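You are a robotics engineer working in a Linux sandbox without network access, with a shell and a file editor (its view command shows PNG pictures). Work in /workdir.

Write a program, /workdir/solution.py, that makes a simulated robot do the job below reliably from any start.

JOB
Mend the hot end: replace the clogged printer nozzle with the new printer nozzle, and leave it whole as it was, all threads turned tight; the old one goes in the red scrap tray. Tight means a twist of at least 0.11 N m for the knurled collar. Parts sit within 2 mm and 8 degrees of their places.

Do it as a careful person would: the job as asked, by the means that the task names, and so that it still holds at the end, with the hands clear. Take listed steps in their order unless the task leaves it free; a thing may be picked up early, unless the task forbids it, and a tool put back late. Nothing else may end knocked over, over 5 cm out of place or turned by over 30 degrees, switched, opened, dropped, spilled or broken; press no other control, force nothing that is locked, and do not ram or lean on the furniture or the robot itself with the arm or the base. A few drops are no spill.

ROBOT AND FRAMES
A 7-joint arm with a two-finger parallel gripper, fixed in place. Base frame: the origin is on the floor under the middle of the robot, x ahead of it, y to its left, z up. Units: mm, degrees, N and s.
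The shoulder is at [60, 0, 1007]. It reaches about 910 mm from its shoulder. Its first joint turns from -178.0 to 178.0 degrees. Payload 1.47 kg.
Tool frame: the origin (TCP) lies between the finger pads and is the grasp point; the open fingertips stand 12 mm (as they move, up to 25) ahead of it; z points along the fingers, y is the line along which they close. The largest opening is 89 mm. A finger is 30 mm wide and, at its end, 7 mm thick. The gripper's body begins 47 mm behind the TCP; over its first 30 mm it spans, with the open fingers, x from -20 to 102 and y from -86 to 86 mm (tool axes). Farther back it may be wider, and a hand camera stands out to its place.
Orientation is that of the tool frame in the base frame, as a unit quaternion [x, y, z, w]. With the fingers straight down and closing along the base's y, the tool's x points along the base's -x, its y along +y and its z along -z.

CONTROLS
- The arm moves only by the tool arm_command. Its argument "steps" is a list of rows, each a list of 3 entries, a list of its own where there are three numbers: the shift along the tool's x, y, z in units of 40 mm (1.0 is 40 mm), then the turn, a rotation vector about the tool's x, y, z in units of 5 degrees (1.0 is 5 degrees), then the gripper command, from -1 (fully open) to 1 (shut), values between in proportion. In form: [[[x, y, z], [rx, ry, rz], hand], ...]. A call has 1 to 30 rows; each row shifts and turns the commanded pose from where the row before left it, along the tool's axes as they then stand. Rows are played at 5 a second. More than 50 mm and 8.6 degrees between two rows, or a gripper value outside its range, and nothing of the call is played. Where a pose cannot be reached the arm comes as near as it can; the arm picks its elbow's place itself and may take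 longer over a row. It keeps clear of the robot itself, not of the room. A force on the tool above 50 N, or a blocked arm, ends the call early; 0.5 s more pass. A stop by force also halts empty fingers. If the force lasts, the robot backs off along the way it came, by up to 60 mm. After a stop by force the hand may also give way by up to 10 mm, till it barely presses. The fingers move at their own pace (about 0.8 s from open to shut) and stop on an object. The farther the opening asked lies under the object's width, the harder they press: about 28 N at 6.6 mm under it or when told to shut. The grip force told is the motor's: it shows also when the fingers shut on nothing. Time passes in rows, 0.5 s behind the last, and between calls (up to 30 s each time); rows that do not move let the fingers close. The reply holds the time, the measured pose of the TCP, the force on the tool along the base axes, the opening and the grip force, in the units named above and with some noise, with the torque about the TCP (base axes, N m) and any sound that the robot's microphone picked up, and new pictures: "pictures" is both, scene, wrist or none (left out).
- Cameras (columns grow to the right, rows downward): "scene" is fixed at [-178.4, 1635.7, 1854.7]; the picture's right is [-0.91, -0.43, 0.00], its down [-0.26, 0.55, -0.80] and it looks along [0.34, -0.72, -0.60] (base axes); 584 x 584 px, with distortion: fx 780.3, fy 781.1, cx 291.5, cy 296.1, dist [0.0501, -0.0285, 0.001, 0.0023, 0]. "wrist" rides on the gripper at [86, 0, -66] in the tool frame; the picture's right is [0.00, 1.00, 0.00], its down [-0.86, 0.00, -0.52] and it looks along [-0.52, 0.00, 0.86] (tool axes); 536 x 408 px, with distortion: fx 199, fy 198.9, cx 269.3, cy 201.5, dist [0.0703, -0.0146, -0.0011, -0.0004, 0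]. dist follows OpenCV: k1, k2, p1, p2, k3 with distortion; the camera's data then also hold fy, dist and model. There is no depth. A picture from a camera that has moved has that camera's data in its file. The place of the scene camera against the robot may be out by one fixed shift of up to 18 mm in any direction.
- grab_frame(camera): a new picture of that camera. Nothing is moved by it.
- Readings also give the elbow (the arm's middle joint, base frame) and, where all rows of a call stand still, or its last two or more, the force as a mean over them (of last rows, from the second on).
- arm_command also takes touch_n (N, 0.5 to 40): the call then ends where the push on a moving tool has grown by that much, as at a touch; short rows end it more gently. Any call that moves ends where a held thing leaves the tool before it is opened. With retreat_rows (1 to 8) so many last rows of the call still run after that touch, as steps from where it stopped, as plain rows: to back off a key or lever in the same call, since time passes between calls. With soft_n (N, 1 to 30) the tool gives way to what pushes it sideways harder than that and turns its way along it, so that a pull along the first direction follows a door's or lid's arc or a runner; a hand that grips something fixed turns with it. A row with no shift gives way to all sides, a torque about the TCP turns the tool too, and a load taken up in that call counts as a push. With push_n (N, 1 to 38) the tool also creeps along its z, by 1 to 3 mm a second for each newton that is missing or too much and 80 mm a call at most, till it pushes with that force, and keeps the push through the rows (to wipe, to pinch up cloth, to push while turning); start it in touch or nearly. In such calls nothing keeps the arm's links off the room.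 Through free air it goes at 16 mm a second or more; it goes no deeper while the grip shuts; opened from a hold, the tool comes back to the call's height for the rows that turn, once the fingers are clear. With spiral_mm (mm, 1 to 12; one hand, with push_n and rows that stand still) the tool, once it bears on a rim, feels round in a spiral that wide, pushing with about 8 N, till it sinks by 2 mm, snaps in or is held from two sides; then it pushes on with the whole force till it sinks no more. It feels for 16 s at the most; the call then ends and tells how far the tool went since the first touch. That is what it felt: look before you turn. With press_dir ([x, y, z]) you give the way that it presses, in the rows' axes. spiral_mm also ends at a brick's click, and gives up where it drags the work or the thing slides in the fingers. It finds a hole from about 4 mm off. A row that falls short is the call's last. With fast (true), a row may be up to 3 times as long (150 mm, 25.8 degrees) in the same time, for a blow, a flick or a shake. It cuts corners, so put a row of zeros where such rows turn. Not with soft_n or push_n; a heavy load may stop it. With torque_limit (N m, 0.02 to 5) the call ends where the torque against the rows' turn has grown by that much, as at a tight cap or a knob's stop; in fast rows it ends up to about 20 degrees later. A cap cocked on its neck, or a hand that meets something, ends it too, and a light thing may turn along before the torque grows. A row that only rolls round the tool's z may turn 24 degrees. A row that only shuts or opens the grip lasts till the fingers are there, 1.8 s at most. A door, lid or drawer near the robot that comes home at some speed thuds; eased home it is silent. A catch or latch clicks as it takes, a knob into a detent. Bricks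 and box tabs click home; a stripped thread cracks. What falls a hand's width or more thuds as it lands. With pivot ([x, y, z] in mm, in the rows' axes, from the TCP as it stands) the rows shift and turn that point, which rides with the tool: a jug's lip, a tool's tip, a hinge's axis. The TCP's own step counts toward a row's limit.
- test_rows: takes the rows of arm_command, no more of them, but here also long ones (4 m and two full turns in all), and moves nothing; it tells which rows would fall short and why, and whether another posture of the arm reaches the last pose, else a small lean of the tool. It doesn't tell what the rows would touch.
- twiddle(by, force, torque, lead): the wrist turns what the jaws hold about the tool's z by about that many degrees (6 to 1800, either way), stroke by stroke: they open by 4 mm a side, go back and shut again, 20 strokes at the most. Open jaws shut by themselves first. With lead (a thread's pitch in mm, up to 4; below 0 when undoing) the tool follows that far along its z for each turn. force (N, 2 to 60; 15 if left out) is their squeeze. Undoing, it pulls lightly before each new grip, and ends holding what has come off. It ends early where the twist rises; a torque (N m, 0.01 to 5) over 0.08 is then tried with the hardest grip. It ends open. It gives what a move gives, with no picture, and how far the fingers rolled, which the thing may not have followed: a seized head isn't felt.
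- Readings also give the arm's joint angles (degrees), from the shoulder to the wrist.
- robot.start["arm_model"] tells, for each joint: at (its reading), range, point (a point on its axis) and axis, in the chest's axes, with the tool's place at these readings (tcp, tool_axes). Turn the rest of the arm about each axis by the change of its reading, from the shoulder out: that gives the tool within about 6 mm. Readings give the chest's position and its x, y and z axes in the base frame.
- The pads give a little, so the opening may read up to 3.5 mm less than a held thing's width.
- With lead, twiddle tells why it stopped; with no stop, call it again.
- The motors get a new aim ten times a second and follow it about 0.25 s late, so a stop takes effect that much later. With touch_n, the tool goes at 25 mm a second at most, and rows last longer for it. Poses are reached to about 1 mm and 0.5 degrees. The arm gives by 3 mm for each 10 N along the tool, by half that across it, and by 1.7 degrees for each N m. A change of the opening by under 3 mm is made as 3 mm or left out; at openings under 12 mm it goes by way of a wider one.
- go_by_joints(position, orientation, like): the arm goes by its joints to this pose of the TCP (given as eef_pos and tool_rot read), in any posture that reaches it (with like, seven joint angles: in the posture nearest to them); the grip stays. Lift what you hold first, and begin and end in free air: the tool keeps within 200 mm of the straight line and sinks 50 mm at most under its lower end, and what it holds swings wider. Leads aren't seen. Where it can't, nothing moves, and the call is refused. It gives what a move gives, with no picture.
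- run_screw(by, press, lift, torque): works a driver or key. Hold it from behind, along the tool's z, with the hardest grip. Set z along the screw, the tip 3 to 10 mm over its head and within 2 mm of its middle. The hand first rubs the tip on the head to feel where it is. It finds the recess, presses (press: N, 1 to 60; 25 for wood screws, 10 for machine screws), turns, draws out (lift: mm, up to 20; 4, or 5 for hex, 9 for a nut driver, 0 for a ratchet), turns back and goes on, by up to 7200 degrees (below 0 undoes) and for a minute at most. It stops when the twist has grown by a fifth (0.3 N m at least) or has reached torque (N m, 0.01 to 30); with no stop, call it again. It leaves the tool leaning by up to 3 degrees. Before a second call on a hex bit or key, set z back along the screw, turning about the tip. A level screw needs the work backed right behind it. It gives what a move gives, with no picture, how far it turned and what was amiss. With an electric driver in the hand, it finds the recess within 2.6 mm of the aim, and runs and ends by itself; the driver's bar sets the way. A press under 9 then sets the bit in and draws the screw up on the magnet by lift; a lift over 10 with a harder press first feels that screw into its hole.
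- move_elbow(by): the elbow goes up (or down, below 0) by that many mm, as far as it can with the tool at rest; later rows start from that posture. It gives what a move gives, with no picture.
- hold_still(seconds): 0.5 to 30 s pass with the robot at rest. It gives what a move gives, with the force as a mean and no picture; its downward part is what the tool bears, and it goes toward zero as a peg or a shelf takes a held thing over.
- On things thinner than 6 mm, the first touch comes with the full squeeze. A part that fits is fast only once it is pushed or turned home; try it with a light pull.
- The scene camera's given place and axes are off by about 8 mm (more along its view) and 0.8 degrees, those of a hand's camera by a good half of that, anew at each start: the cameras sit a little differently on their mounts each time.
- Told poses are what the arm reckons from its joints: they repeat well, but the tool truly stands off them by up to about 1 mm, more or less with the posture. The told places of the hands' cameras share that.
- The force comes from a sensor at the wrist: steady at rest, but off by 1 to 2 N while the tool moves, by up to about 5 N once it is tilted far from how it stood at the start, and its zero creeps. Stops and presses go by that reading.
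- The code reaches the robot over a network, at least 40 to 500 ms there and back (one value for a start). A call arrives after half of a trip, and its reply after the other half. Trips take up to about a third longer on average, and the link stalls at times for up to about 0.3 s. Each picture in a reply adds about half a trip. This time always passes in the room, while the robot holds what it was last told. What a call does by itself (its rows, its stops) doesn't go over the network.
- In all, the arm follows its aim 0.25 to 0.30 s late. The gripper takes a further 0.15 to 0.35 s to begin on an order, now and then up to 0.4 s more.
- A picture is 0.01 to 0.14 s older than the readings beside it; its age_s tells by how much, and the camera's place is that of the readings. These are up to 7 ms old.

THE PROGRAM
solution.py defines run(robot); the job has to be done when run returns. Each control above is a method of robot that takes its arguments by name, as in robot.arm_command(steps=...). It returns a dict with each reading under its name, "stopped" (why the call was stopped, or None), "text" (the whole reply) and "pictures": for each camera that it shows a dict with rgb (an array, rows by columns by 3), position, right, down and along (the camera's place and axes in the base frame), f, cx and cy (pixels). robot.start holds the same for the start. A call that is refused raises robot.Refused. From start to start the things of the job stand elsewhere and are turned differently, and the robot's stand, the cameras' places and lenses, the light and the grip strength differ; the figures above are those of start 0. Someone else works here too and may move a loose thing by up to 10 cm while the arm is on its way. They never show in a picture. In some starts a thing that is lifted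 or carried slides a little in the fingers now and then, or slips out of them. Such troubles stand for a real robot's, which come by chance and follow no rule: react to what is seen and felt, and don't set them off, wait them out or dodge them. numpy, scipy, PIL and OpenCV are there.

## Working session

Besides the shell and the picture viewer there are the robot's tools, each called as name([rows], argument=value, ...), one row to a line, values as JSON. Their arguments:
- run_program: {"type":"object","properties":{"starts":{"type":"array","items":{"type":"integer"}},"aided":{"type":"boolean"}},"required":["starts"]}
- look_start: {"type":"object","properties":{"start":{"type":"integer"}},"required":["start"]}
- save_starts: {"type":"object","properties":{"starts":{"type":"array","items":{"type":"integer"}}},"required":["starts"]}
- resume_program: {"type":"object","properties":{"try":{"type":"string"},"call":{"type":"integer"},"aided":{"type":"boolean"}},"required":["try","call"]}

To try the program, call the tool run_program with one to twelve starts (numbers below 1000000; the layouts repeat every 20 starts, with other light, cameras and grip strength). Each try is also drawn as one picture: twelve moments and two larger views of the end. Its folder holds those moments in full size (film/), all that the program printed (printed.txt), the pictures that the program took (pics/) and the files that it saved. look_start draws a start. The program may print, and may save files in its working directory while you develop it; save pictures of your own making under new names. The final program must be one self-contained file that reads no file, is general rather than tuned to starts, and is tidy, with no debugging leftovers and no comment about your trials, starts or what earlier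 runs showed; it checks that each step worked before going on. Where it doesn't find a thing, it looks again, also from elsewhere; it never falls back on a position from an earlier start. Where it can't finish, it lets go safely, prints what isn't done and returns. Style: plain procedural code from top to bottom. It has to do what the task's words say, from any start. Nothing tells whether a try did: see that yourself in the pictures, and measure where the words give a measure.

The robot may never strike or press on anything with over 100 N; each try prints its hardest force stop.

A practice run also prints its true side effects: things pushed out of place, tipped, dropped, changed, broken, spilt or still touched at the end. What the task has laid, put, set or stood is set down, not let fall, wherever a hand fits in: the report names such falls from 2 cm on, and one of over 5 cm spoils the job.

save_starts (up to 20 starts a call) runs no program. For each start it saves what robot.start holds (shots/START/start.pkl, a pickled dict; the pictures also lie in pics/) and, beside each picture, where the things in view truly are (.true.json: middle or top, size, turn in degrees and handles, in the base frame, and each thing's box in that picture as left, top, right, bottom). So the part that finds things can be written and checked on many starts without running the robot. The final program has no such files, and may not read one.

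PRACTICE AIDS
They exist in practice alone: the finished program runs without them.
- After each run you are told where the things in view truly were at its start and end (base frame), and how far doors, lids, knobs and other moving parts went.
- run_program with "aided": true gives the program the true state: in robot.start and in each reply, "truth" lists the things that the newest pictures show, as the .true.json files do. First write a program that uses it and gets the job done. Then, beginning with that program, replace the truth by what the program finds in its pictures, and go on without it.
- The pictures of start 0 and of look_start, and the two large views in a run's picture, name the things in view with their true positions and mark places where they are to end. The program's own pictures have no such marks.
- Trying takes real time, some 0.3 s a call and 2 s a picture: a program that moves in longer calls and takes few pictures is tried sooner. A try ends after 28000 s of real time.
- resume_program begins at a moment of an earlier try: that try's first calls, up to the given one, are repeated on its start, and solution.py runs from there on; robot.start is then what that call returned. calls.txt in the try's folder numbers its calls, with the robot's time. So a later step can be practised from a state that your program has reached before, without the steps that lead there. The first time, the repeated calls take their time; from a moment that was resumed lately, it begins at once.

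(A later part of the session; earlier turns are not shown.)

View /workdir/dev/sc0.png

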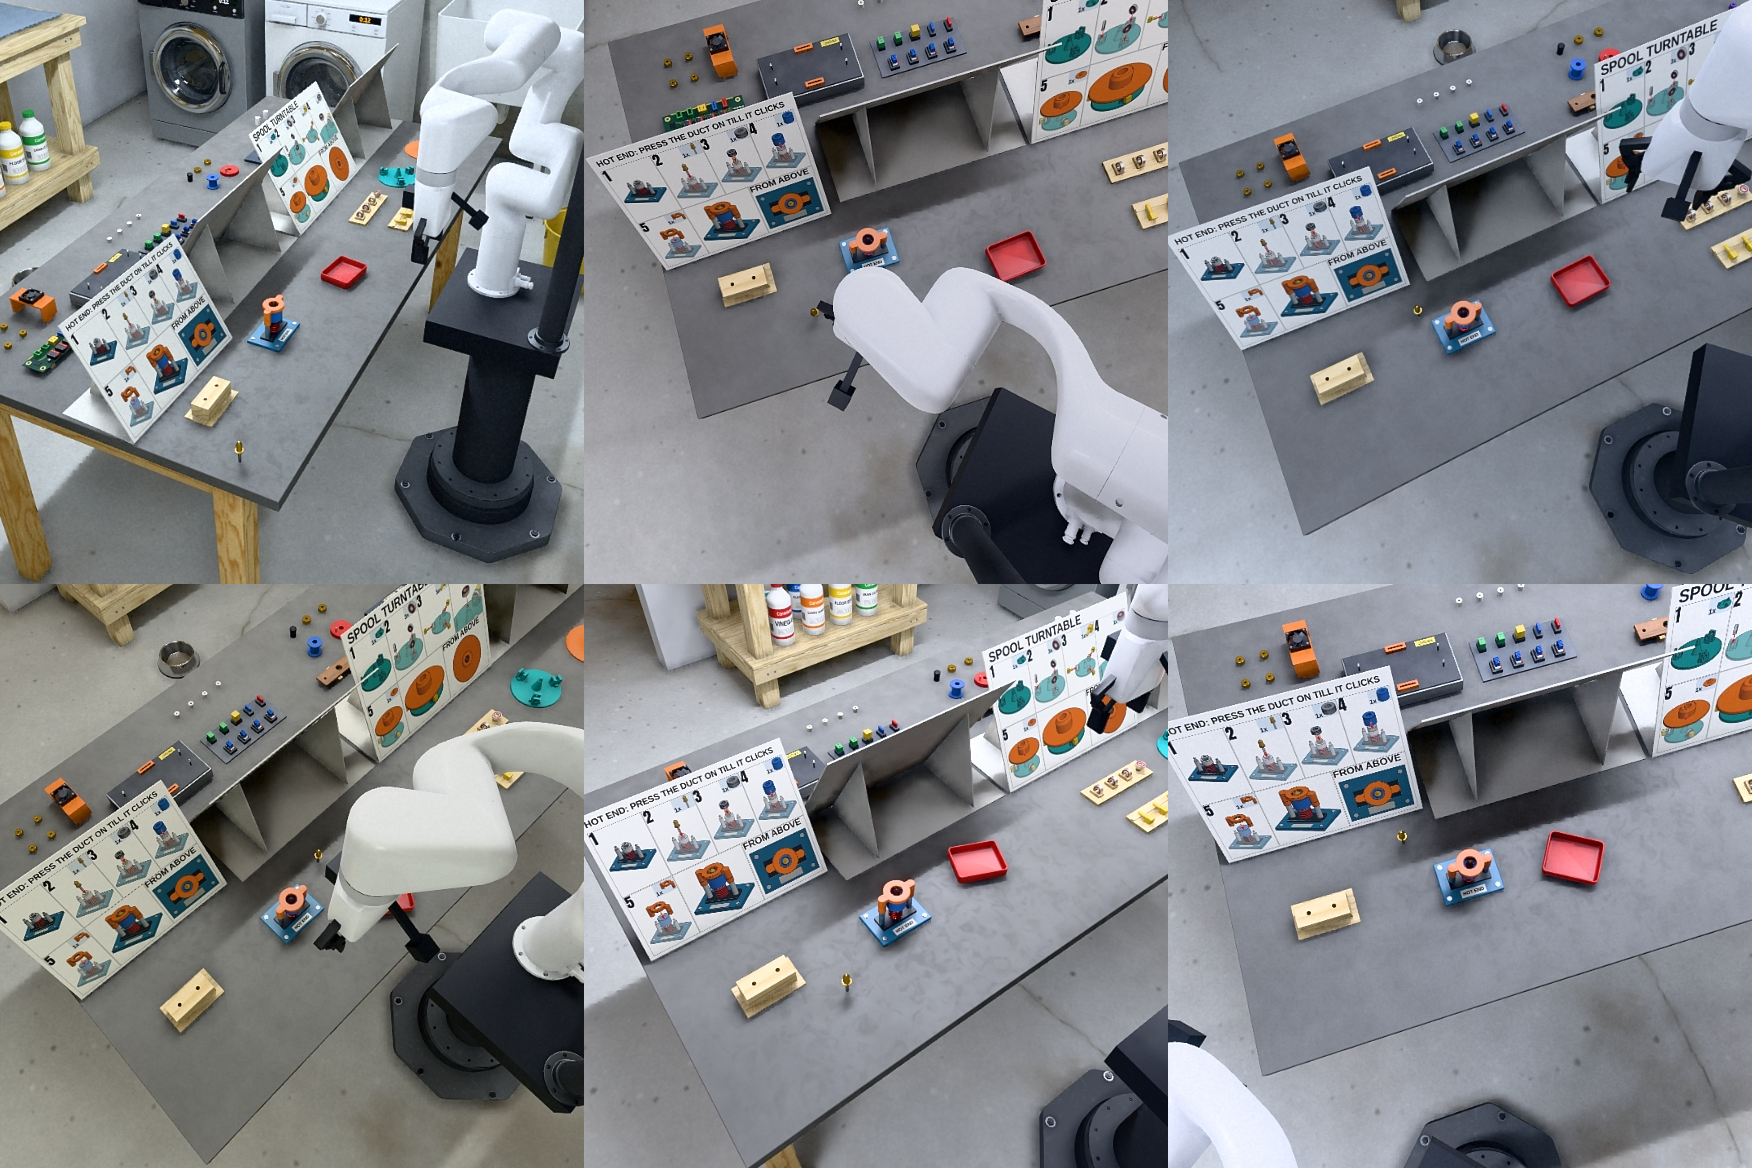

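View /workdir/dev/sc6.png

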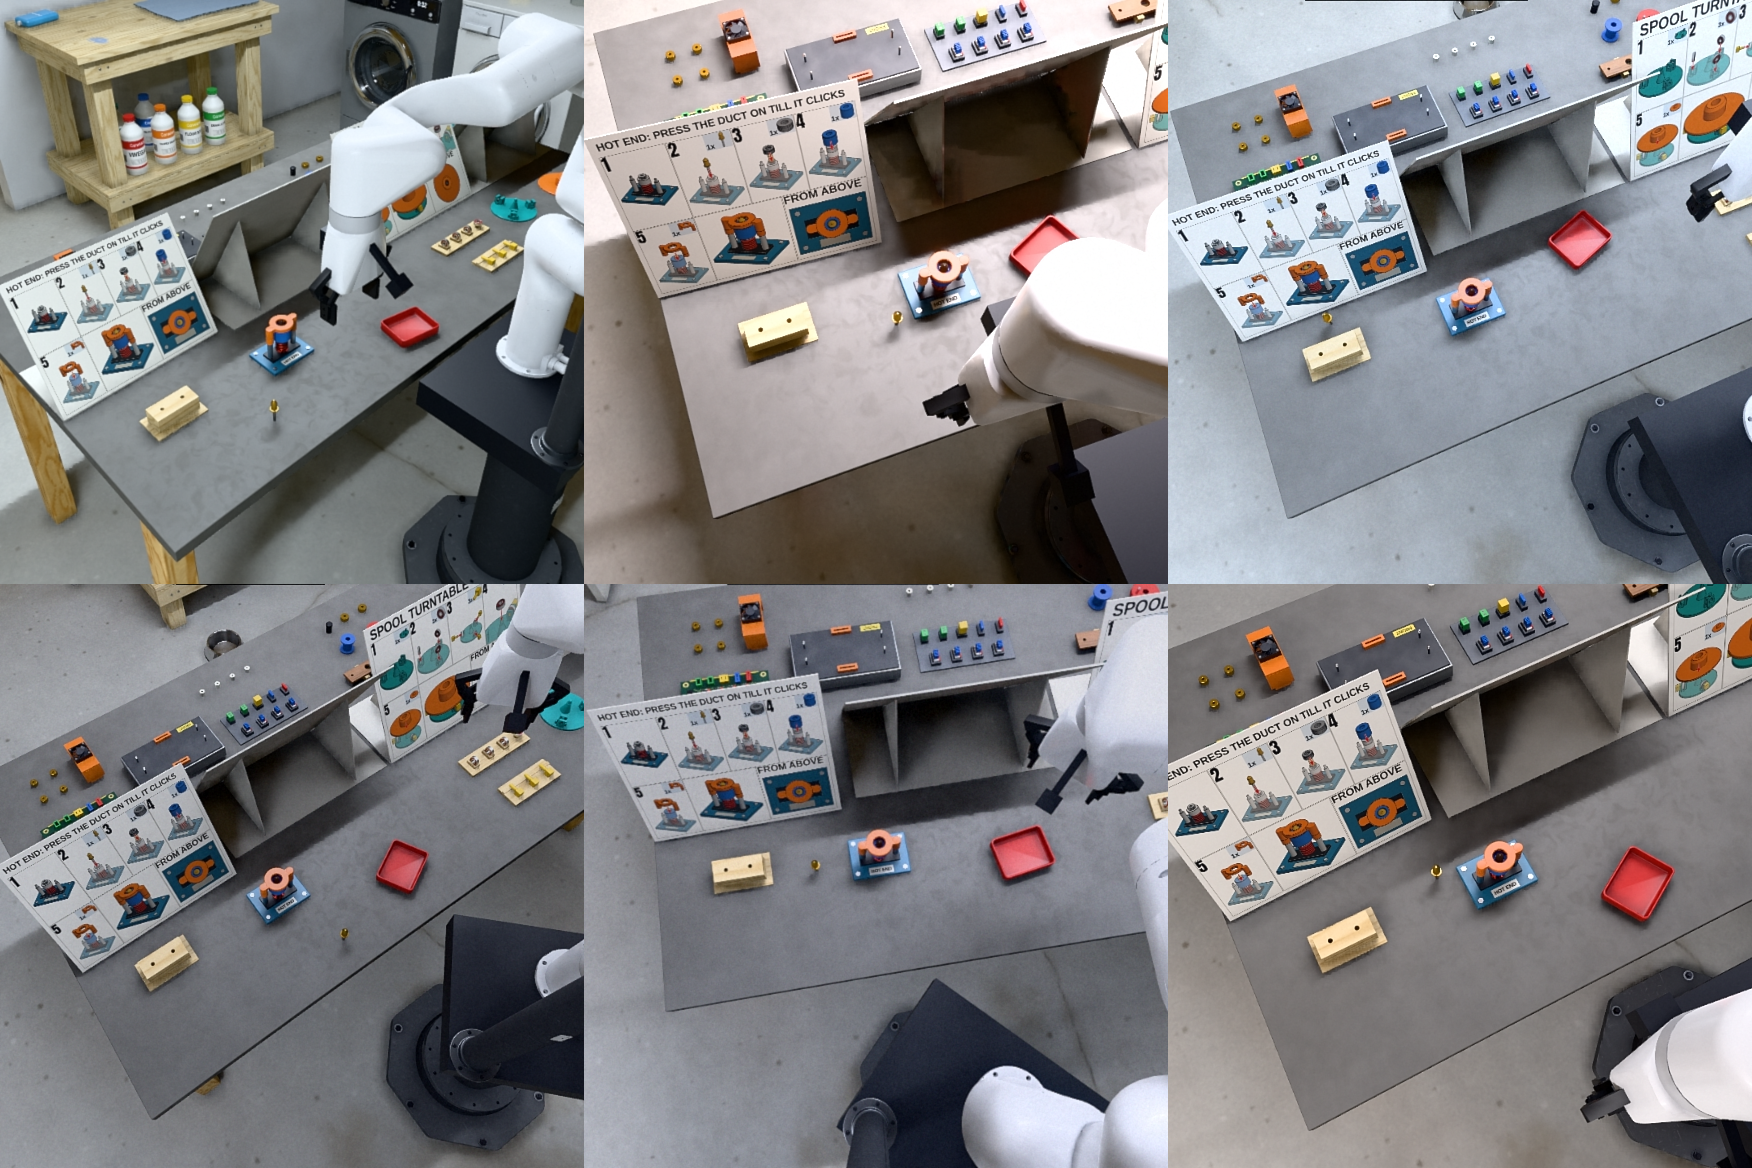

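View /workdir/dev/sc12.png

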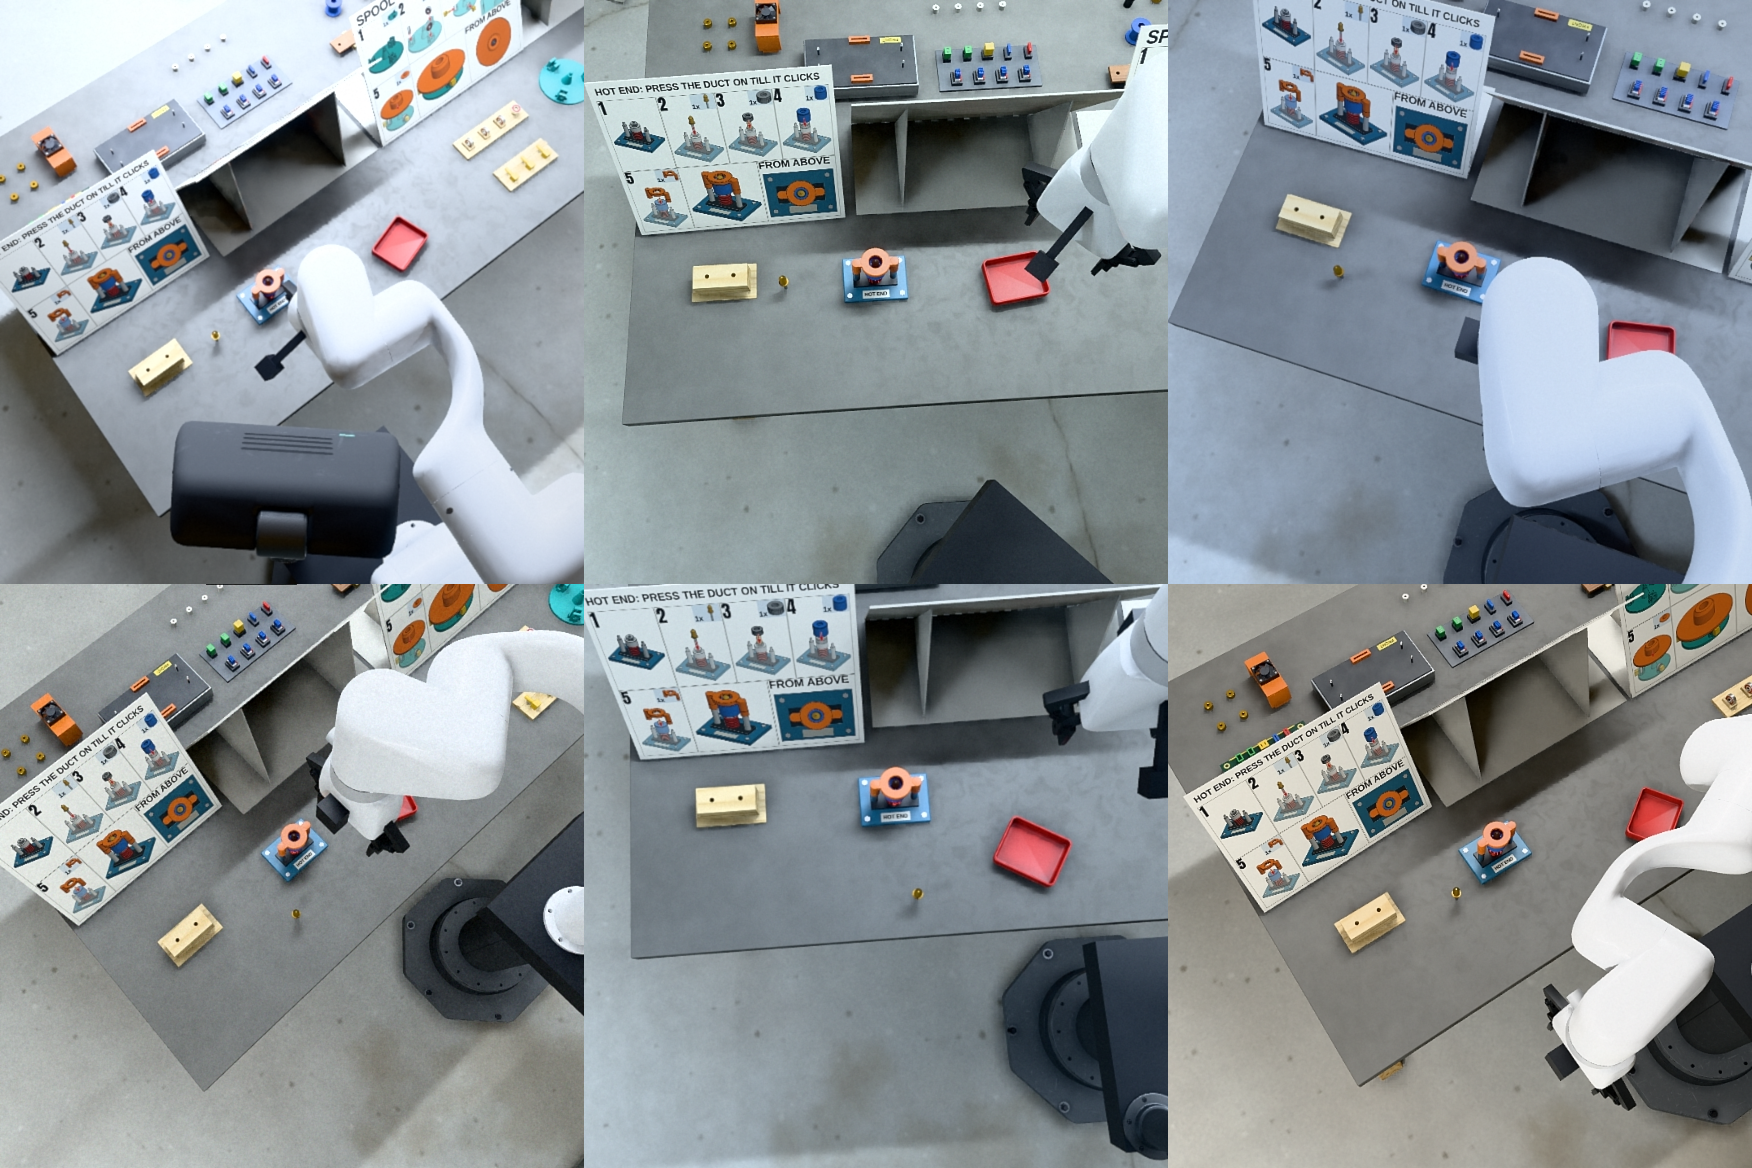

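```bash
cd /workdir; cat > dev/base.py <<'E'
import numpy as np, cv2
from scipy.spatial.transform import Rotation as Rot

S = {}

def note(r):
    S['p'] = np.array(r['eef_pos'], float)
    S['R'] = Rot.from_quat(r['tool_rot']).as_matrix()
    S['r'] = r
    return r

def down(yaw, tilt=0.0):
    """tool frame, fingers down; camera on the side opposite to heading yaw."""
    R0 = np.array([[-1,0,0],[0,1,0],[0,0,-1.]])
    return Rot.from_euler('z', yaw, degrees=True).as_matrix() @ R0 @ Rot.from_euler('y', tilt, degrees=True).as_matrix()

def hand(gap):
    return float(np.clip(1 - 2*gap/89.0, -1, 1))

def rows_to(p, R, step=30.0, turn=7.0, p0=None, R0=None, g=None):
    p0 = S['p'] if p0 is None else p0
    R0 = S['R'] if R0 is None else R0
    g = S['g'] if g is None else g
    d = np.asarray(p, float) - p0
    rv = Rot.from_matrix(R0.T @ R).as_rotvec()
    n = max(1, int(np.ceil(max(np.linalg.norm(d)/step, np.degrees(np.linalg.norm(rv))/turn))))
    rows = []
    for i in range(n):
        Ri = R0 @ Rot.from_rotvec(rv*i/n).as_matrix()
        rows.append([(Ri.T @ d/n/40).tolist(), (np.degrees(rv)/n/5).tolist(), g])
    return rows

def move(robot, p, R, step=30.0, turn=7.0, pictures='none', **kw):
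    rows = rows_to(p, R, step, turn)
    while rows:
        part, rows = rows[:30], rows[30:]
        r = note(robot.arm_command(steps=part, pictures=('none' if rows else pictures), **kw))
        if r['stopped']: break
    err = np.asarray(p)-S['p']
    print('move', np.round(p,1), 'err', np.round(err,1), round(np.degrees(Rot.from_matrix(S['R'].T@R).magnitude()),2), 'F', r['ft_force'], 'T', r['wrist_torque'], 'gap', r['finger_gap'], r['grasp_force'], 'stop', r['stopped'], 't', r['time'])
    return r

def grip(robot, gap, pictures='none'):
    S['g'] = hand(gap)
    r = note(robot.arm_command(steps=[[[0,0,0],[0,0,0],S['g']]], pictures=pictures))
    print('grip', gap, '->', r['finger_gap'], r['grasp_force'], 'F', r['ft_force'], 'T', r['wrist_torque'], r['eef_pos'], r['stopped'])
    return r

def truth(r, name):
    for t in r['truth'] if isinstance(r['truth'], list) else r['truth']['things']:
        if t['name']==name and 'centre' in t: return t
E
cat > dev/e1.py <<'E'
def run(robot):
    r = note(robot.start); S['g'] = -1
    print(r['truth'])
    H = np.array([460,300,730.])
    move(robot, [420,300,950], down(0), pictures='wrist')
    r = move(robot, [460,300,870], down(0), pictures='wrist')
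    print(r['text']); print(r.keys()); print(r['truth'])
    move(robot, [460,300,840], down(0), pictures='wrist')
    move(robot, [500,300,850], down(0), pictures='wrist')
    move(robot, [500,300,880], down(0))
    move(robot, [460,300,880], down(-90))
    move(robot, [460,300,840], down(-90), pictures='wrist')
    move(robot, [460,300,880], down(-90))
    move(robot, [420,300,880], down(0))
    move(robot, [420,300,830], down(0,-35), pictures='wrist')
    move(robot, [420,300,950], down(0))
    # leaflet
    for y in (440,560,680):
        for z in (940,860):
            move(robot, [520,y,z], down(0,-30), pictures='wrist')
    move(robot, [470,560,900], down(0), pictures='both')
E
cat dev/base.py dev/e1.py > solution.py; python3 -c "
exec(open('dev/base.py').read())
print(down(0,-30), down(0,-30)@[-0.52,0,0.86])"
```

```text
[[-0.8660254  0.         0.5      ]
 [ 0.         1.         0.       ]
 [-0.5        0.        -0.8660254]] [ 0.88033321  0.         -0.48478185]
```

run_program(starts=[3], aided=true)

```text
start 3: the program ran to its end; ended at 28 s after 18 calls; force stops 0; side effects: none; picture: runs/003_start3/film.png
truly, at the start (base frame, mm): new printer nozzle middle [506.0, 177.0, 756.0], turned 8.0 degrees; blue silicone sock middle [460.0, 300.0, 791.0], turned -90.0 degrees; orange cooling duct middle [460.0, 300.0, 798.0], turned -90.0 degrees; clogged printer nozzle middle [460.0, 300.0, 793.0], turned -90.0 degrees; red scrap tray top [351.0, 134.0, 734.0], turned -126.0 degrees; red scrap tray middle [351.0, 134.0, 741.0], turned -126.0 degrees; nozzle stand middle [470.0, 560.0, 748.0], turned -90.0 degrees
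truly, at the end (base frame, mm): blue silicone sock middle [460.0, 300.0, 791.0], turned -90.0 degrees; orange cooling duct middle [460.0, 300.0, 798.0], turned -90.0 degrees; nozzle stand middle [470.0, 560.0, 748.0], turned -90.0 degrees; hot end leaflet middle [700.0, 528.0, 850.0], turned -92.0 degrees
], 'yaw': -126.0, 'tilt': 0, 'foot_top_z': [730.0, 752.0]}, {'name': 'nozzle stand', 'centre': [470.0, 560.0, 748.0], 'size': [110.0, 64.0, 36.0], 'yaw': -90.0, 'tilt': 0, 'foot_top_z': [730.0, 766.0]}, {'name': 'control unit leaflet', 'centre': [681.0, 115.0, 863.0], 'size': [420.0, 193.0, 265.0], 'yaw': 90.0, 'tilt': 0, 'foot_top_z': [730.0, 995.0]}, {'name': 'hot end leaflet', 'centre': [700.0, 528.0, 850.0], 'size': [360.0, 178.0, 239.0], 'yaw': -92.0, 'tilt': 0, 'foot_top_z': [730.0, 969.0]}, {'name': 'power supply', 'centre': [890.0, 300.0, 758.0], 'size': [215.0, 115.0, 56.0], 'yaw': 90.0, 'tilt': 0, 'foot_top_z': [730.0, 786.0]}]
move [460 300 840] err [ 0.4  0.  -0.3] 0.36 F [-0.1, -0.3, 0.0] T [0.05, -0.02, 0.0] gap 88.8 0.0 stop None t 3.8
move [500 300 850] err [0.  0.8 0.2] 0.2 F [0.2, 0.3, -0.2] T [-0.05, 0.01, -0.01] gap 88.8 0.1 stop None t 4.8
move [500 300 880] err [ 0.4 -0.2 -0.8] 0.28 F [0.1, 0.2, -0.5] T [-0.02, 0.03, -0.01] gap 88.8 0.1 stop None t 5.8
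move [460 300 880] err [-0.7  0.   1. ] 0.11 F [0.4, 0.1, 0.0] T [-0.01, 0.06, 0.01] gap 88.8 0.1 stop None t 9.0
move [460 300 840] err [ 0.1 -0.4 -0.3] 0.14 F [-0.1, 0.2, 0.4] T [-0.02, -0.03, 0.01] gap 88.8 0.0 stop None t 9.9
move [460 300 880] err [0.7 0.2 0.7] 0.23 F [-0.2, 0.0, -0.7] T [0.0, -0.03, 0.0] gap 88.8 0.0 stop None t 10.9
move [420 300 880] err [-0.8  0.1 -1.5] 0.43 F [0.2, -0.3, 0.1] T [0.05, 0.03, -0.01] gap 88.8 0.0 stop None t 14.1
move [420 300 830] err [ 0.3 -0.4  0.2] 0.2 F [2.0, 0.3, -0.3] T [-0.05, 0.22, -0.01] gap 88.8 0.0 stop None t 15.9
move [420 300 950] err [ 0.6 -0.5 -0.1] 0.26 F [-1.1, 0.0, -0.1] T [0.02, -0.12, -0.01] gap 88.8 0.0 stop None t 17.7
move [520 440 940] err [-1.3  0.4  0.3] 0.19 F [1.2, 0.2, -0.3] T [-0.03, 0.14, 0.0] gap 88.8 0.1 stop None t 19.6
move [520 440 860] err [-0.2  0.4 -0.4] 0.12 F [1.2, 0.4, -0.1] T [-0.05, 0.15, -0.02] gap 88.8 0.1 stop None t 20.9
move [520 560 940] err [ 0.6 -0.2  0.3] 0.26 F [1.4, 0.7, -0.5] T [-0.09, 0.14, -0.04] gap 88.8 0.1 stop None t 22.5
move [520 560 860] err [-0.1 -0.2 -0.3] 0.45 F [1.0, 0.2, -1.1] T [-0.02, 0.06, -0.01] gap 88.8 0.1 stop None t 23.8
move [520 680 940] err [-0.3 48.8 32.8] 0.26 F [1.5, 0.6, -0.6] T [-0.08, 0.15, -0.04] gap 88.8 0.1 stop None t 25.3
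move [520 680 860] err [  1.   47.1 -45.6] 0.32 F [1.4, 0.3, -0.5] T [-0.04, 0.14, -0.02] gap 88.8 0.0 stop None t 26.4
move [470 560 900] err [ 0.5 -0.3  0. ] 0.16 F [0.3, -0.5, 0.0] T [0.07, 0.03, -0.01] gap 88.8 0.1 stop None t 28.1
```

```bash
cd /workdir; ls runs/003_start3 runs/003_start3/pics; cat runs/003_start3/calls.txt | cut -c1-200 | head -30; cut -c1-600 runs/003_start3/printed.txt | head -24
cat > dev/mont.py <<'E'
import sys, cv2, numpy as np
# mont.py out scale cols crop(x0,y0,x1,y1|all) files...
out, sc, cols, crop = sys.argv[1], float(sys.argv[2]), int(sys.argv[3]), sys.argv[4]
ims=[]
for f in sys.argv[5:]:
    im=cv2.imread(f)
    if crop!='all':
        x0,y0,x1,y1=map(int,crop.split(',')); im=im[y0:y1,x0:x1]
    im=cv2.resize(im,None,fx=sc,fy=sc,interpolation=cv2.INTER_CUBIC)
    lab='/'.join(f.split('/')[1:]).replace('pics/','').replace('.png','')
    cv2.putText(im,lab,(3,12),0,0.42,(0,0,0),3);cv2.putText(im,lab,(3,12),0,0.42,(0,255,255),1)
    ims.append(im)
h=max(i.shape[0] for i in ims);w=max(i.shape[1] for i in ims)
ims=[cv2.copyMakeBorder(i,0,h-i.shape[0],0,w-i.shape[1],0) for i in ims]
while len(ims)%cols: ims.append(np.zeros_like(ims[0]))
cv2.imwrite(out,np.vstack([np.hstack(ims[i:i+cols]) for i in range(0,len(ims),cols)]))
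E
```

```text
runs/003_start3:
calls.txt
film
film.png
pics
printed.txt
solution.py

runs/003_start3/pics:
000_scene.json
000_scene.png
000_wrist.json
000_wrist.png
001_wrist.json
001_wrist.png
002_wrist.json
002_wrist.png
003_wrist.json
003_wrist.png
004_wrist.json
004_wrist.png
008_wrist.json
008_wrist.png
012_wrist.json
012_wrist.png
015_wrist.json
015_wrist.png
016_wrist.json
016_wrist.png
017_wrist.json
017_wrist.png
018_wrist.json
018_wrist.png
020_wrist.json
020_wrist.png
021_wrist.json
021_wrist.png
022_scene.json
022_scene.png
022_wrist.json
022_wrist.png
1 1.6 s arm_command
2 2.8 s arm_command
3 3.8 s arm_command
4 4.8 s arm_command
5 5.8 s arm_command
6 9.0 s arm_command
7 9.9 s arm_command
8 10.9 s arm_command
9 14.1 s arm_command
10 15.9 s arm_command
11 17.7 s arm_command
12 19.6 s arm_command
13 20.9 s arm_command
14 22.5 s arm_command
15 23.8 s arm_command
16 25.3 s arm_command
17 26.4 s arm_command
18 28.1 s arm_command
[{'name': 'new printer nozzle', 'centre': [506.0, 177.0, 756.0], 'size': [16.0, 16.0, 53.0], 'yaw': 8.0, 'tilt': 0, 'foot_top_z': [730.0, 783.0]}, {'name': 'blue silicone sock', 'centre': [460.0, 300.0, 791.0], 'size': [36.0, 36.0, 29.0], 'yaw': -90.0, 'tilt': 0, 'foot_top_z': [776.0, 805.0]}, {'name': 'orange cooling duct', 'centre': [460.0, 300.0, 798.0], 'size': [77.0, 48.0, 35.0], 'yaw': -90.0, 'tilt': 0, 'foot_top_z': [780.0, 815.0]}, {'name': 'clogged printer nozzle', 'centre': [460.0, 300.0, 793.0], 'size': [16.0, 16.0, 53.0], 'yaw': -90.0, 'tilt': 0, 'foot_top_z': [766.0, 819.0]}, {'na
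move [420 300 950] err [-0.8  0.3 -0.1] 0.16 F [-0.1, 0.2, 0.2] T [-0.03, -0.02, 0.0] gap 88.8 0.0 stop None t 1.6
move [460 300 870] err [ 0.4 -0.4  1. ] 0.11 F [0.2, 0.0, 0.3] T [0.0, 0.03, -0.01] gap 88.8 0.1 stop None t 2.8
time: 2.8
eef_pos: [459.6, 300.4, 869.0]
tool_rot: [0.001, 1.0, 0.0, 0.0]
ft_force: [0.2, 0.0, 0.3]
wrist_torque: [0.0, 0.03, -0.01]
finger_gap: 88.8
grasp_force: 0.1
joint angles: [42.5, 12.5, -5.8, 118.5, 1.7, 49.1, -144.2]
elbow: [148.0, 73.0, 1282.1]
joints allow a turn about the tool's z of: [360.0, -30.0]
chest position: [-0.0, 0.1, 1007.0]
chest axes: [[1.0, 0.0, 0.0], [0.0, 1.0, 0.0], [0.0, 0.0, 1.0]]
dict_keys(['stopped', 'text', 'time', 'eef_pos', 'tool_rot', 'ft_force', 'wrist_torque', 'finger_gap', 'grasp_force', 'joint angles', 'elbow', "joints allow a turn about the tool's z of", 'chest position', 'chest axes', 'truth', 'pictures'])
[{'name': 'new printer nozzle', 'centre': [506.0, 177.0, 756.0], 'size': [16.0, 16.0, 53.0], 'yaw': 8.0, 'tilt': 0, 'foot_top_z': [730.0, 783.0]}, {'name': 'blue silicone sock', 'centre': [460.0, 300.0, 791.0], 'size': [36.0, 36.0, 29.0], 'yaw': -90.0, 'tilt': 0, 'foot_top_z': [776.0, 805.0]}, {'name': 'orange cooling duct', 'centre': [460.0, 300.0, 798.0], 'size': [77.0, 48.0, 35.0], 'yaw': -90.0, 'tilt': 0, 'foot_top_z': [780.0, 815.0]}, {'name': 'clogged printer nozzle', 'centre': [460.0, 300.0, 793.0], 'size': [16.0, 16.0, 53.0], 'yaw': -90.0, 'tilt': 0, 'foot_top_z': [766.0, 819.0]}, {'na
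move [460 300 840] err [ 0.4  0.  -0.3] 0.36 F [-0.1, -0.3, 0.0] T [0.05, -0.02, 0.0] gap 88.8 0.0 stop None t 3.8
move [500 300 850] err [0.  0.8 0.2] 0.2 F [0.2, 0.3, -0.2] T [-0.05, 0.01, -0.01] gap 88.8 0.1 stop None t 4.8
move [500 300 880] err [ 0.4 -0.2 -0.8] 0.28 F [0.1, 0.2, -0.5] T [-0.02, 0.03, -0.01] gap 88.8 0.1 stop None t 5.8
move [460 300 880] err [-0.7  0.   1. ] 0.11 F [0.4, 0.1, 0.0] T [-0.01, 0.06, 0.01] gap 88.8 0.1 stop None t 9.0
move [460 300 840] err [ 0.1 -0.4 -0.3] 0.14 F [-0.1, 0.2, 0.4] T [-0.02, -0.03, 0.01] gap 88.8 0.0 stop None t 9.9
move [460 300 880] err [0.7 0.2 0.7] 0.23 F [-0.2, 0.0, -0.7] T [0.0, -0.03, 0.0] gap 88.8 0.0 stop None t 10.9
move [420 300 880] err [-0.8  0.1 -1.5] 0.43 F [0.2, -0.3, 0.1] T [0.05, 0.03, -0.01] gap 88.8 0.0 stop None t 14.1
```

```bash
cd /workdir; P=runs/003_start3/pics; python3 dev/mont.py dev/m.png 4 2 170,160,370,360 $P/003_wrist.png $P/004_wrist.png $P/008_wrist.png $P/012_wrist.png;  python3 dev/mont.py dev/m2.png 1.7 2 all $P/015_wrist.png $P/016_wrist.png $P/017_wrist.png $P/018_wrist.png
```

```text
(no output)
```

View /workdir/dev/m.png

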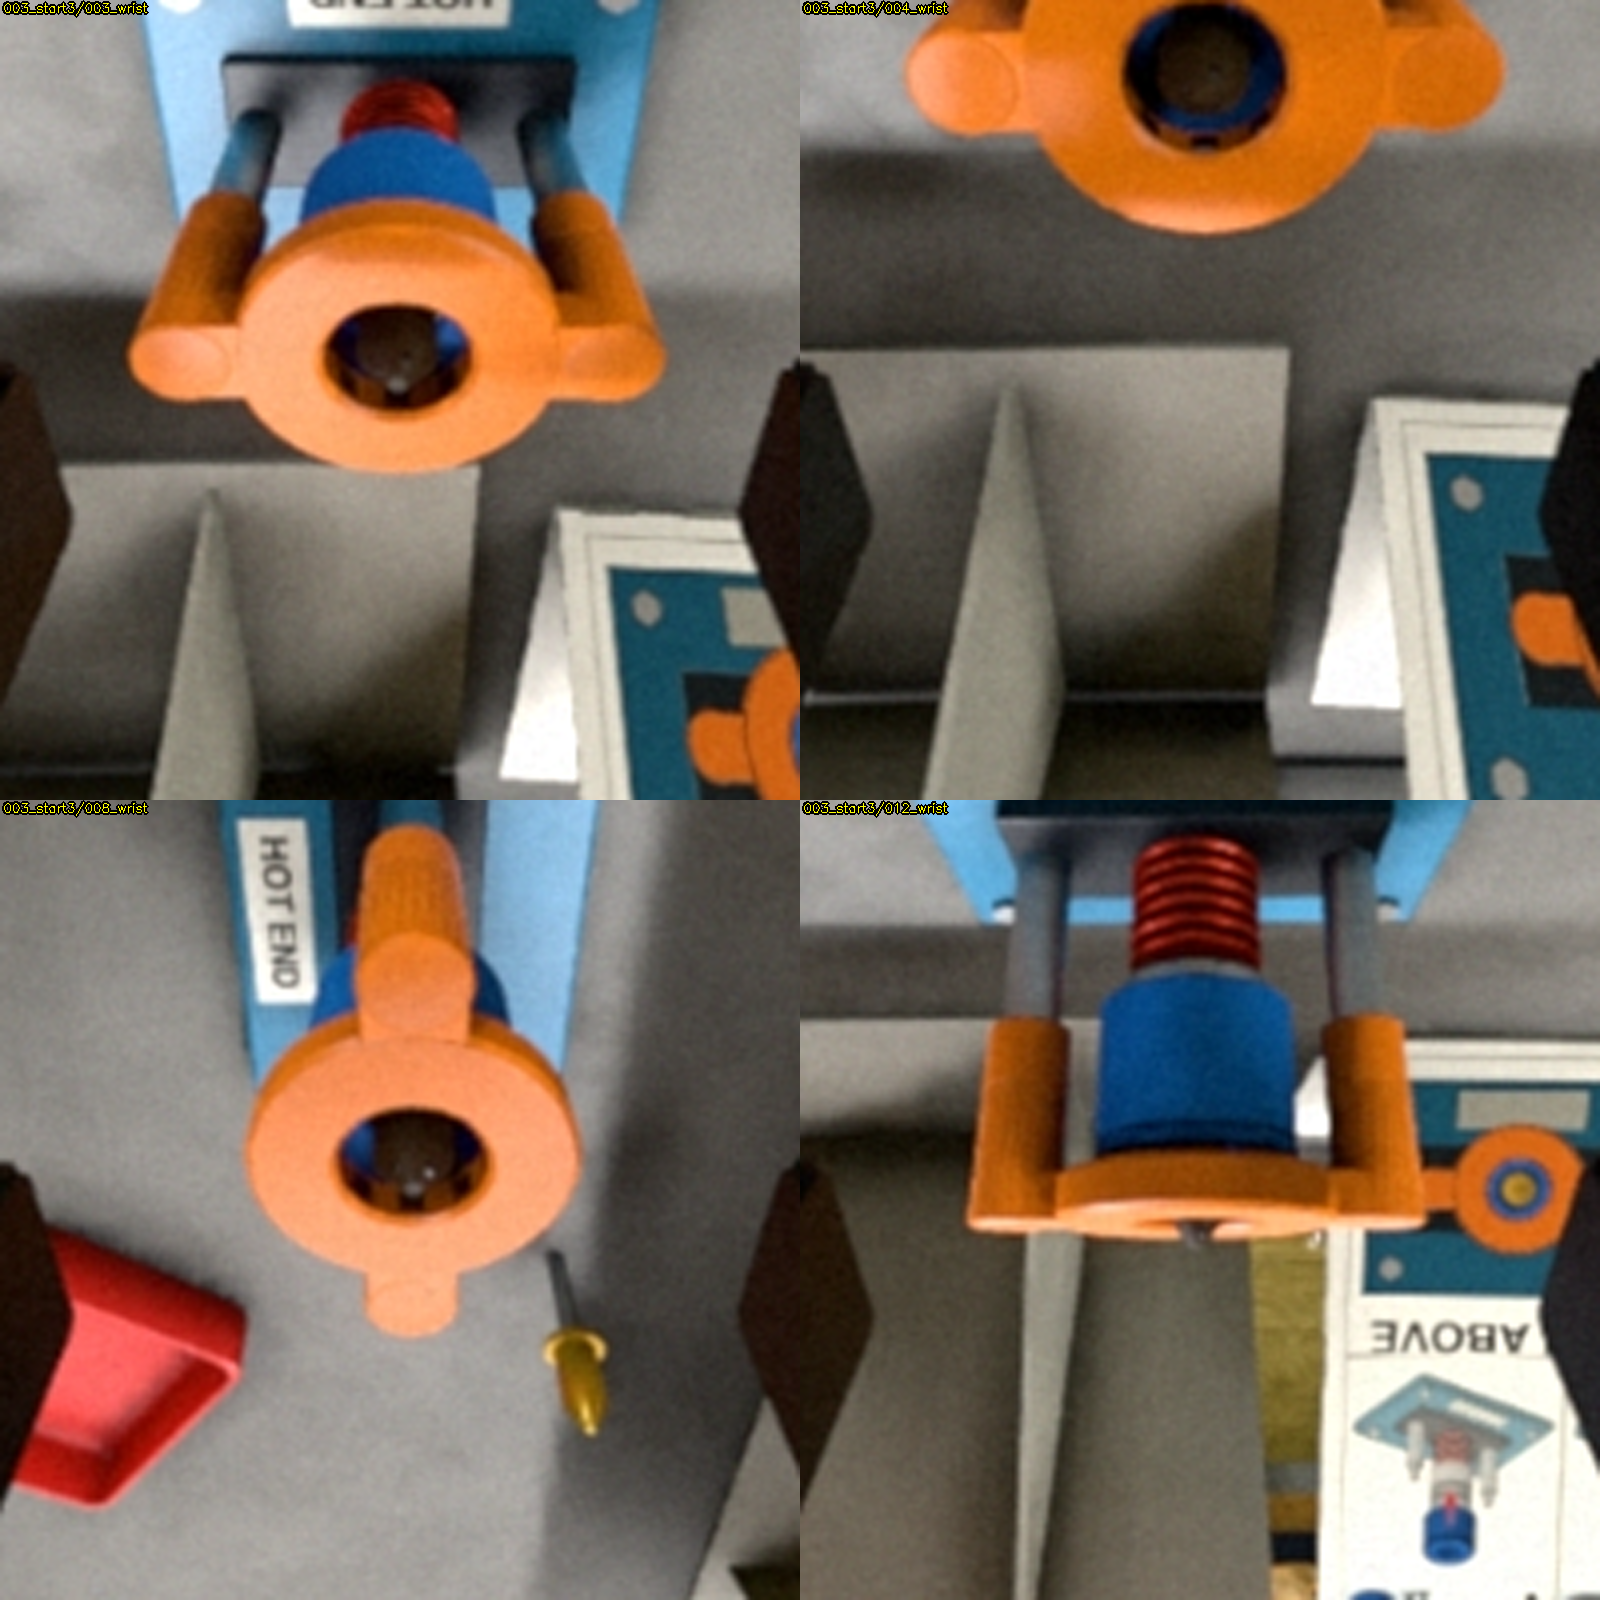

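View /workdir/dev/m2.png

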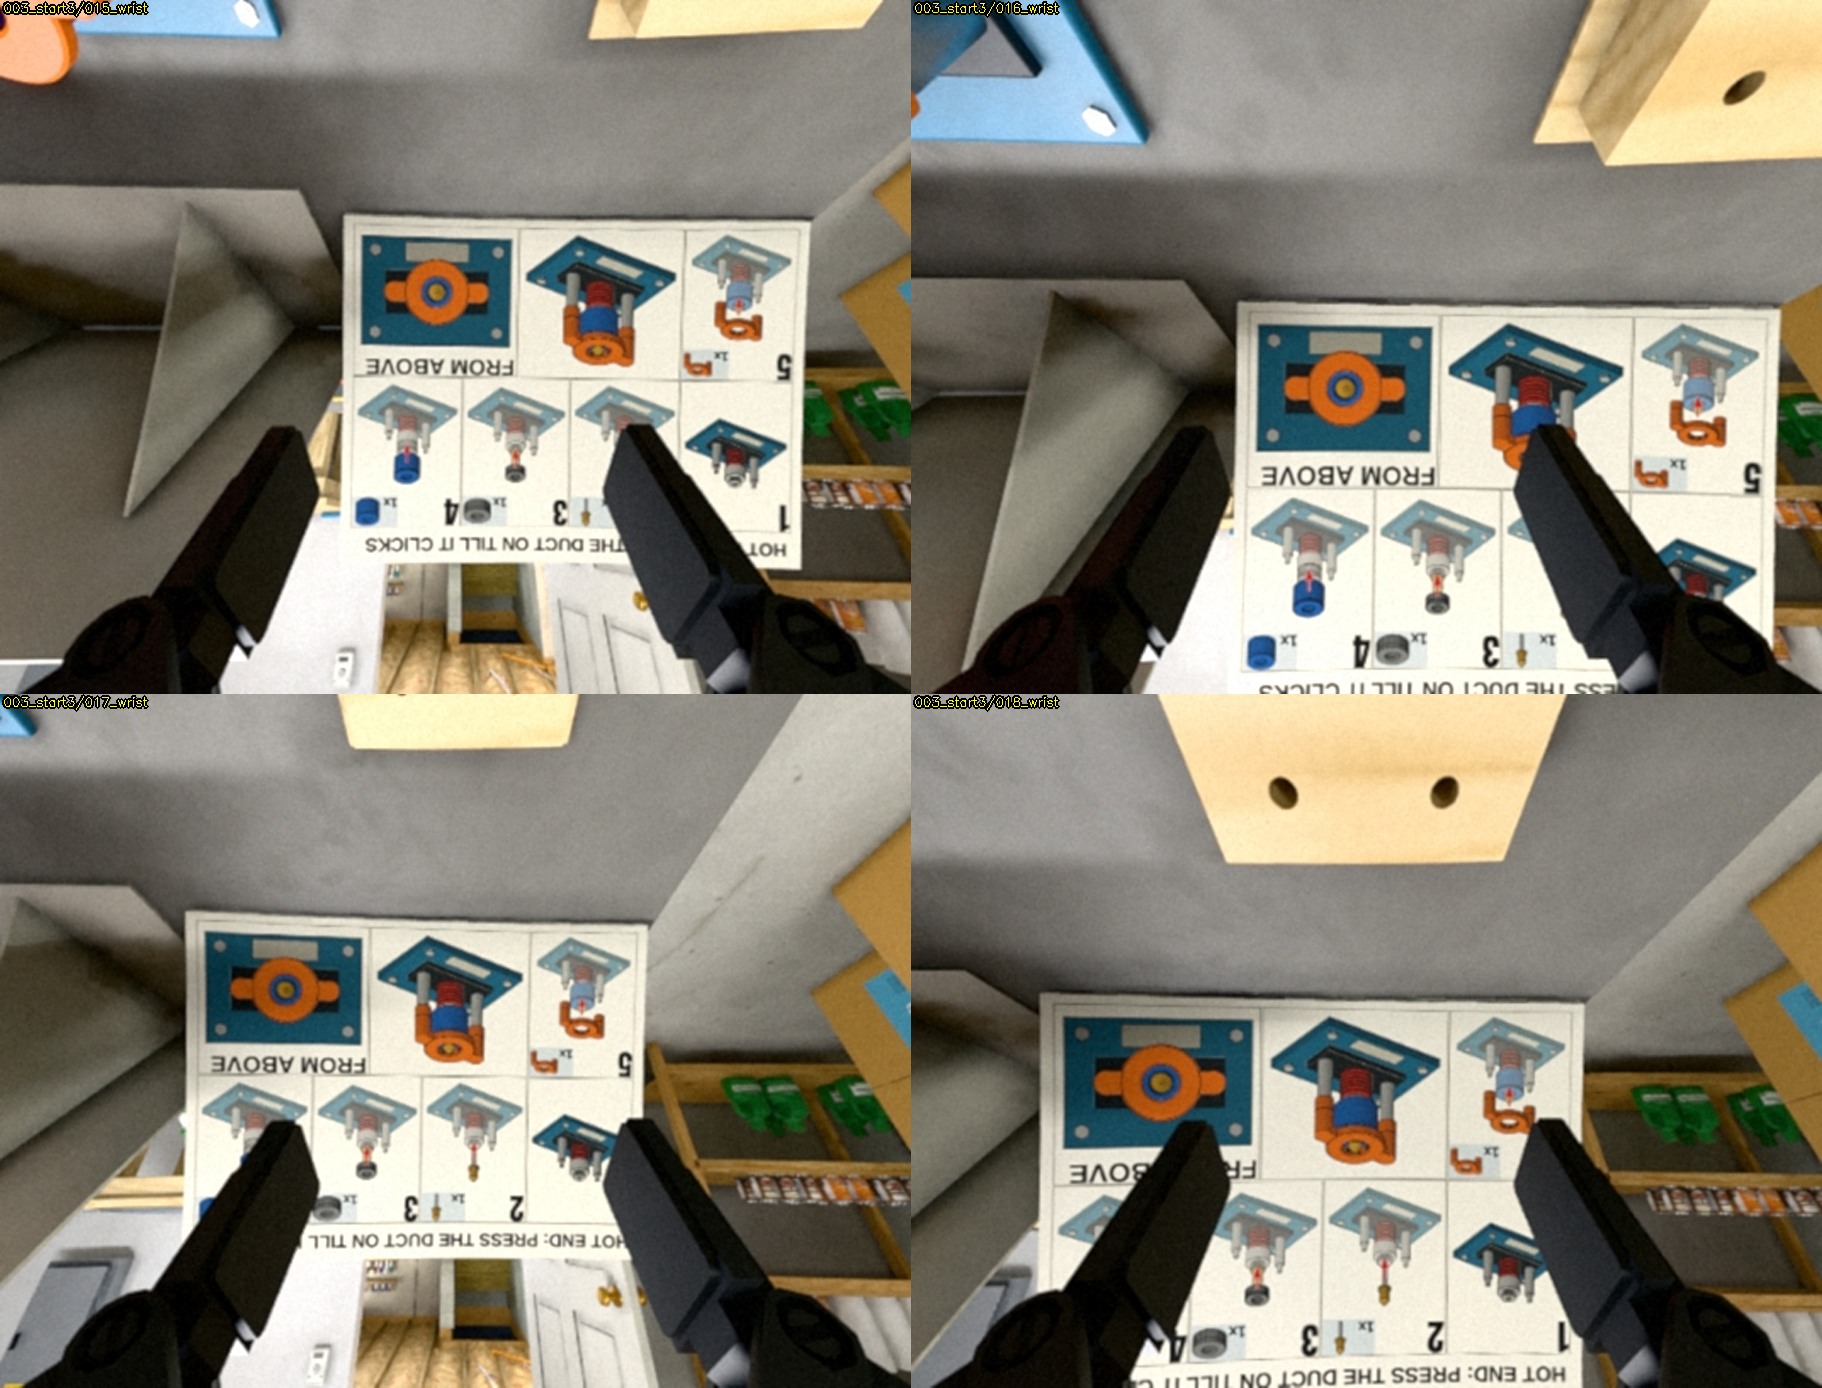

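```bash
cd /workdir; cat > dev/e2.py <<'E'
def rel(robot, d, n=1, pictures='none', **kw):
    rows=[[(S['R'].T@np.array(d,float)/n/40).tolist(),[0,0,0],S['g']]]*n
    r=note(robot.arm_command(steps=rows,pictures=pictures,**kw))
    print('rel',d,r['eef_pos'],r['tool_rot'],'F',r['ft_force'],'T',r['wrist_torque'],r['finger_gap'],r['grasp_force'],r['stopped'],r['time'],[l for l in r['text'].split('\n') if 'sound' in l or 'hear' in l])
    return r
def run(robot):
    r = note(robot.start); S['g'] = -1
    R=down(-90)
    move(robot, [460,300,900], R)
    for i in range(3): rel(robot,[0,0,0])
    for i in range(3): rel(robot,[0.3,0,0])
    for i in range(2): rel(robot,[0,0,0],3)
    for i in range(3): move(robot, [460,300,900], R)
    grip(robot,70)
    move(robot, [460,300,850], R, pictures='wrist')
    move(robot, [460,300,823], R, step=10)
    move(robot, [460,300,823], R, pictures='wrist')
    grip(robot,38,pictures='wrist')
    for i in range(14): rel(robot,[0,0,1.5])
    print(S['r']['text'])
    rel(robot,[0,0,30],3,pictures='wrist')
    move(robot, [460,300,900], R, pictures='wrist')
    r=move(robot, [340,300,900], R, pictures='wrist')
    print(truth(r,'orange cooling duct'))
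    move(robot, [340,300,785], R)
    rel(robot,[0,0,-20],10,touch_n=3,pictures='wrist')
    print(S['r']['text'])
    r=grip(robot,70,pictures='wrist')
    print(truth(r,'orange cooling duct'))
    move(robot, [340,300,880], R,pictures='wrist')
    move(robot, [420,300,880], down(0),pictures='wrist')
    move(robot, [420,300,830], down(0,-35), pictures='wrist')
    move(robot, [460,300,880], down(0))
    move(robot, [460,300,880], R)
    move(robot, [460,300,840], R,pictures='wrist')
    grip(robot,55)
    move(robot, [460,300,810], R, step=10)
    move(robot, [460,300,810], R, pictures='wrist')
    grip(robot,28,pictures='wrist')
    for i in range(14): rel(robot,[0,0,1.5])
    r=rel(robot,[0,0,30],3,pictures='wrist')
    print(r['truth'])
    move(robot, [460,300,900], R, pictures='wrist')
    r=move(robot, [340,420,900], R, pictures='wrist')
    move(robot, [340,420,775], R)
    rel(robot,[0,0,-20],10,touch_n=3,pictures='wrist')
    r=grip(robot,60,pictures='wrist')
    move(robot, [340,420,880], R,pictures='wrist')
    move(robot, [420,300,880], down(0),pictures='wrist')
    move(robot, [420,300,830], down(0,-35), pictures='wrist')
    move(robot, [460,300,880], down(0))
    move(robot, [460,300,840], down(0),pictures='wrist')
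    move(robot, [460,300,880], down(0))
    move(robot, [460,300,880], R)
    r=move(robot, [460,300,840], R,pictures='wrist')
    print(r['truth'])
E
cat dev/base.py dev/e2.py > solution.py
```

```text
(no output)
```

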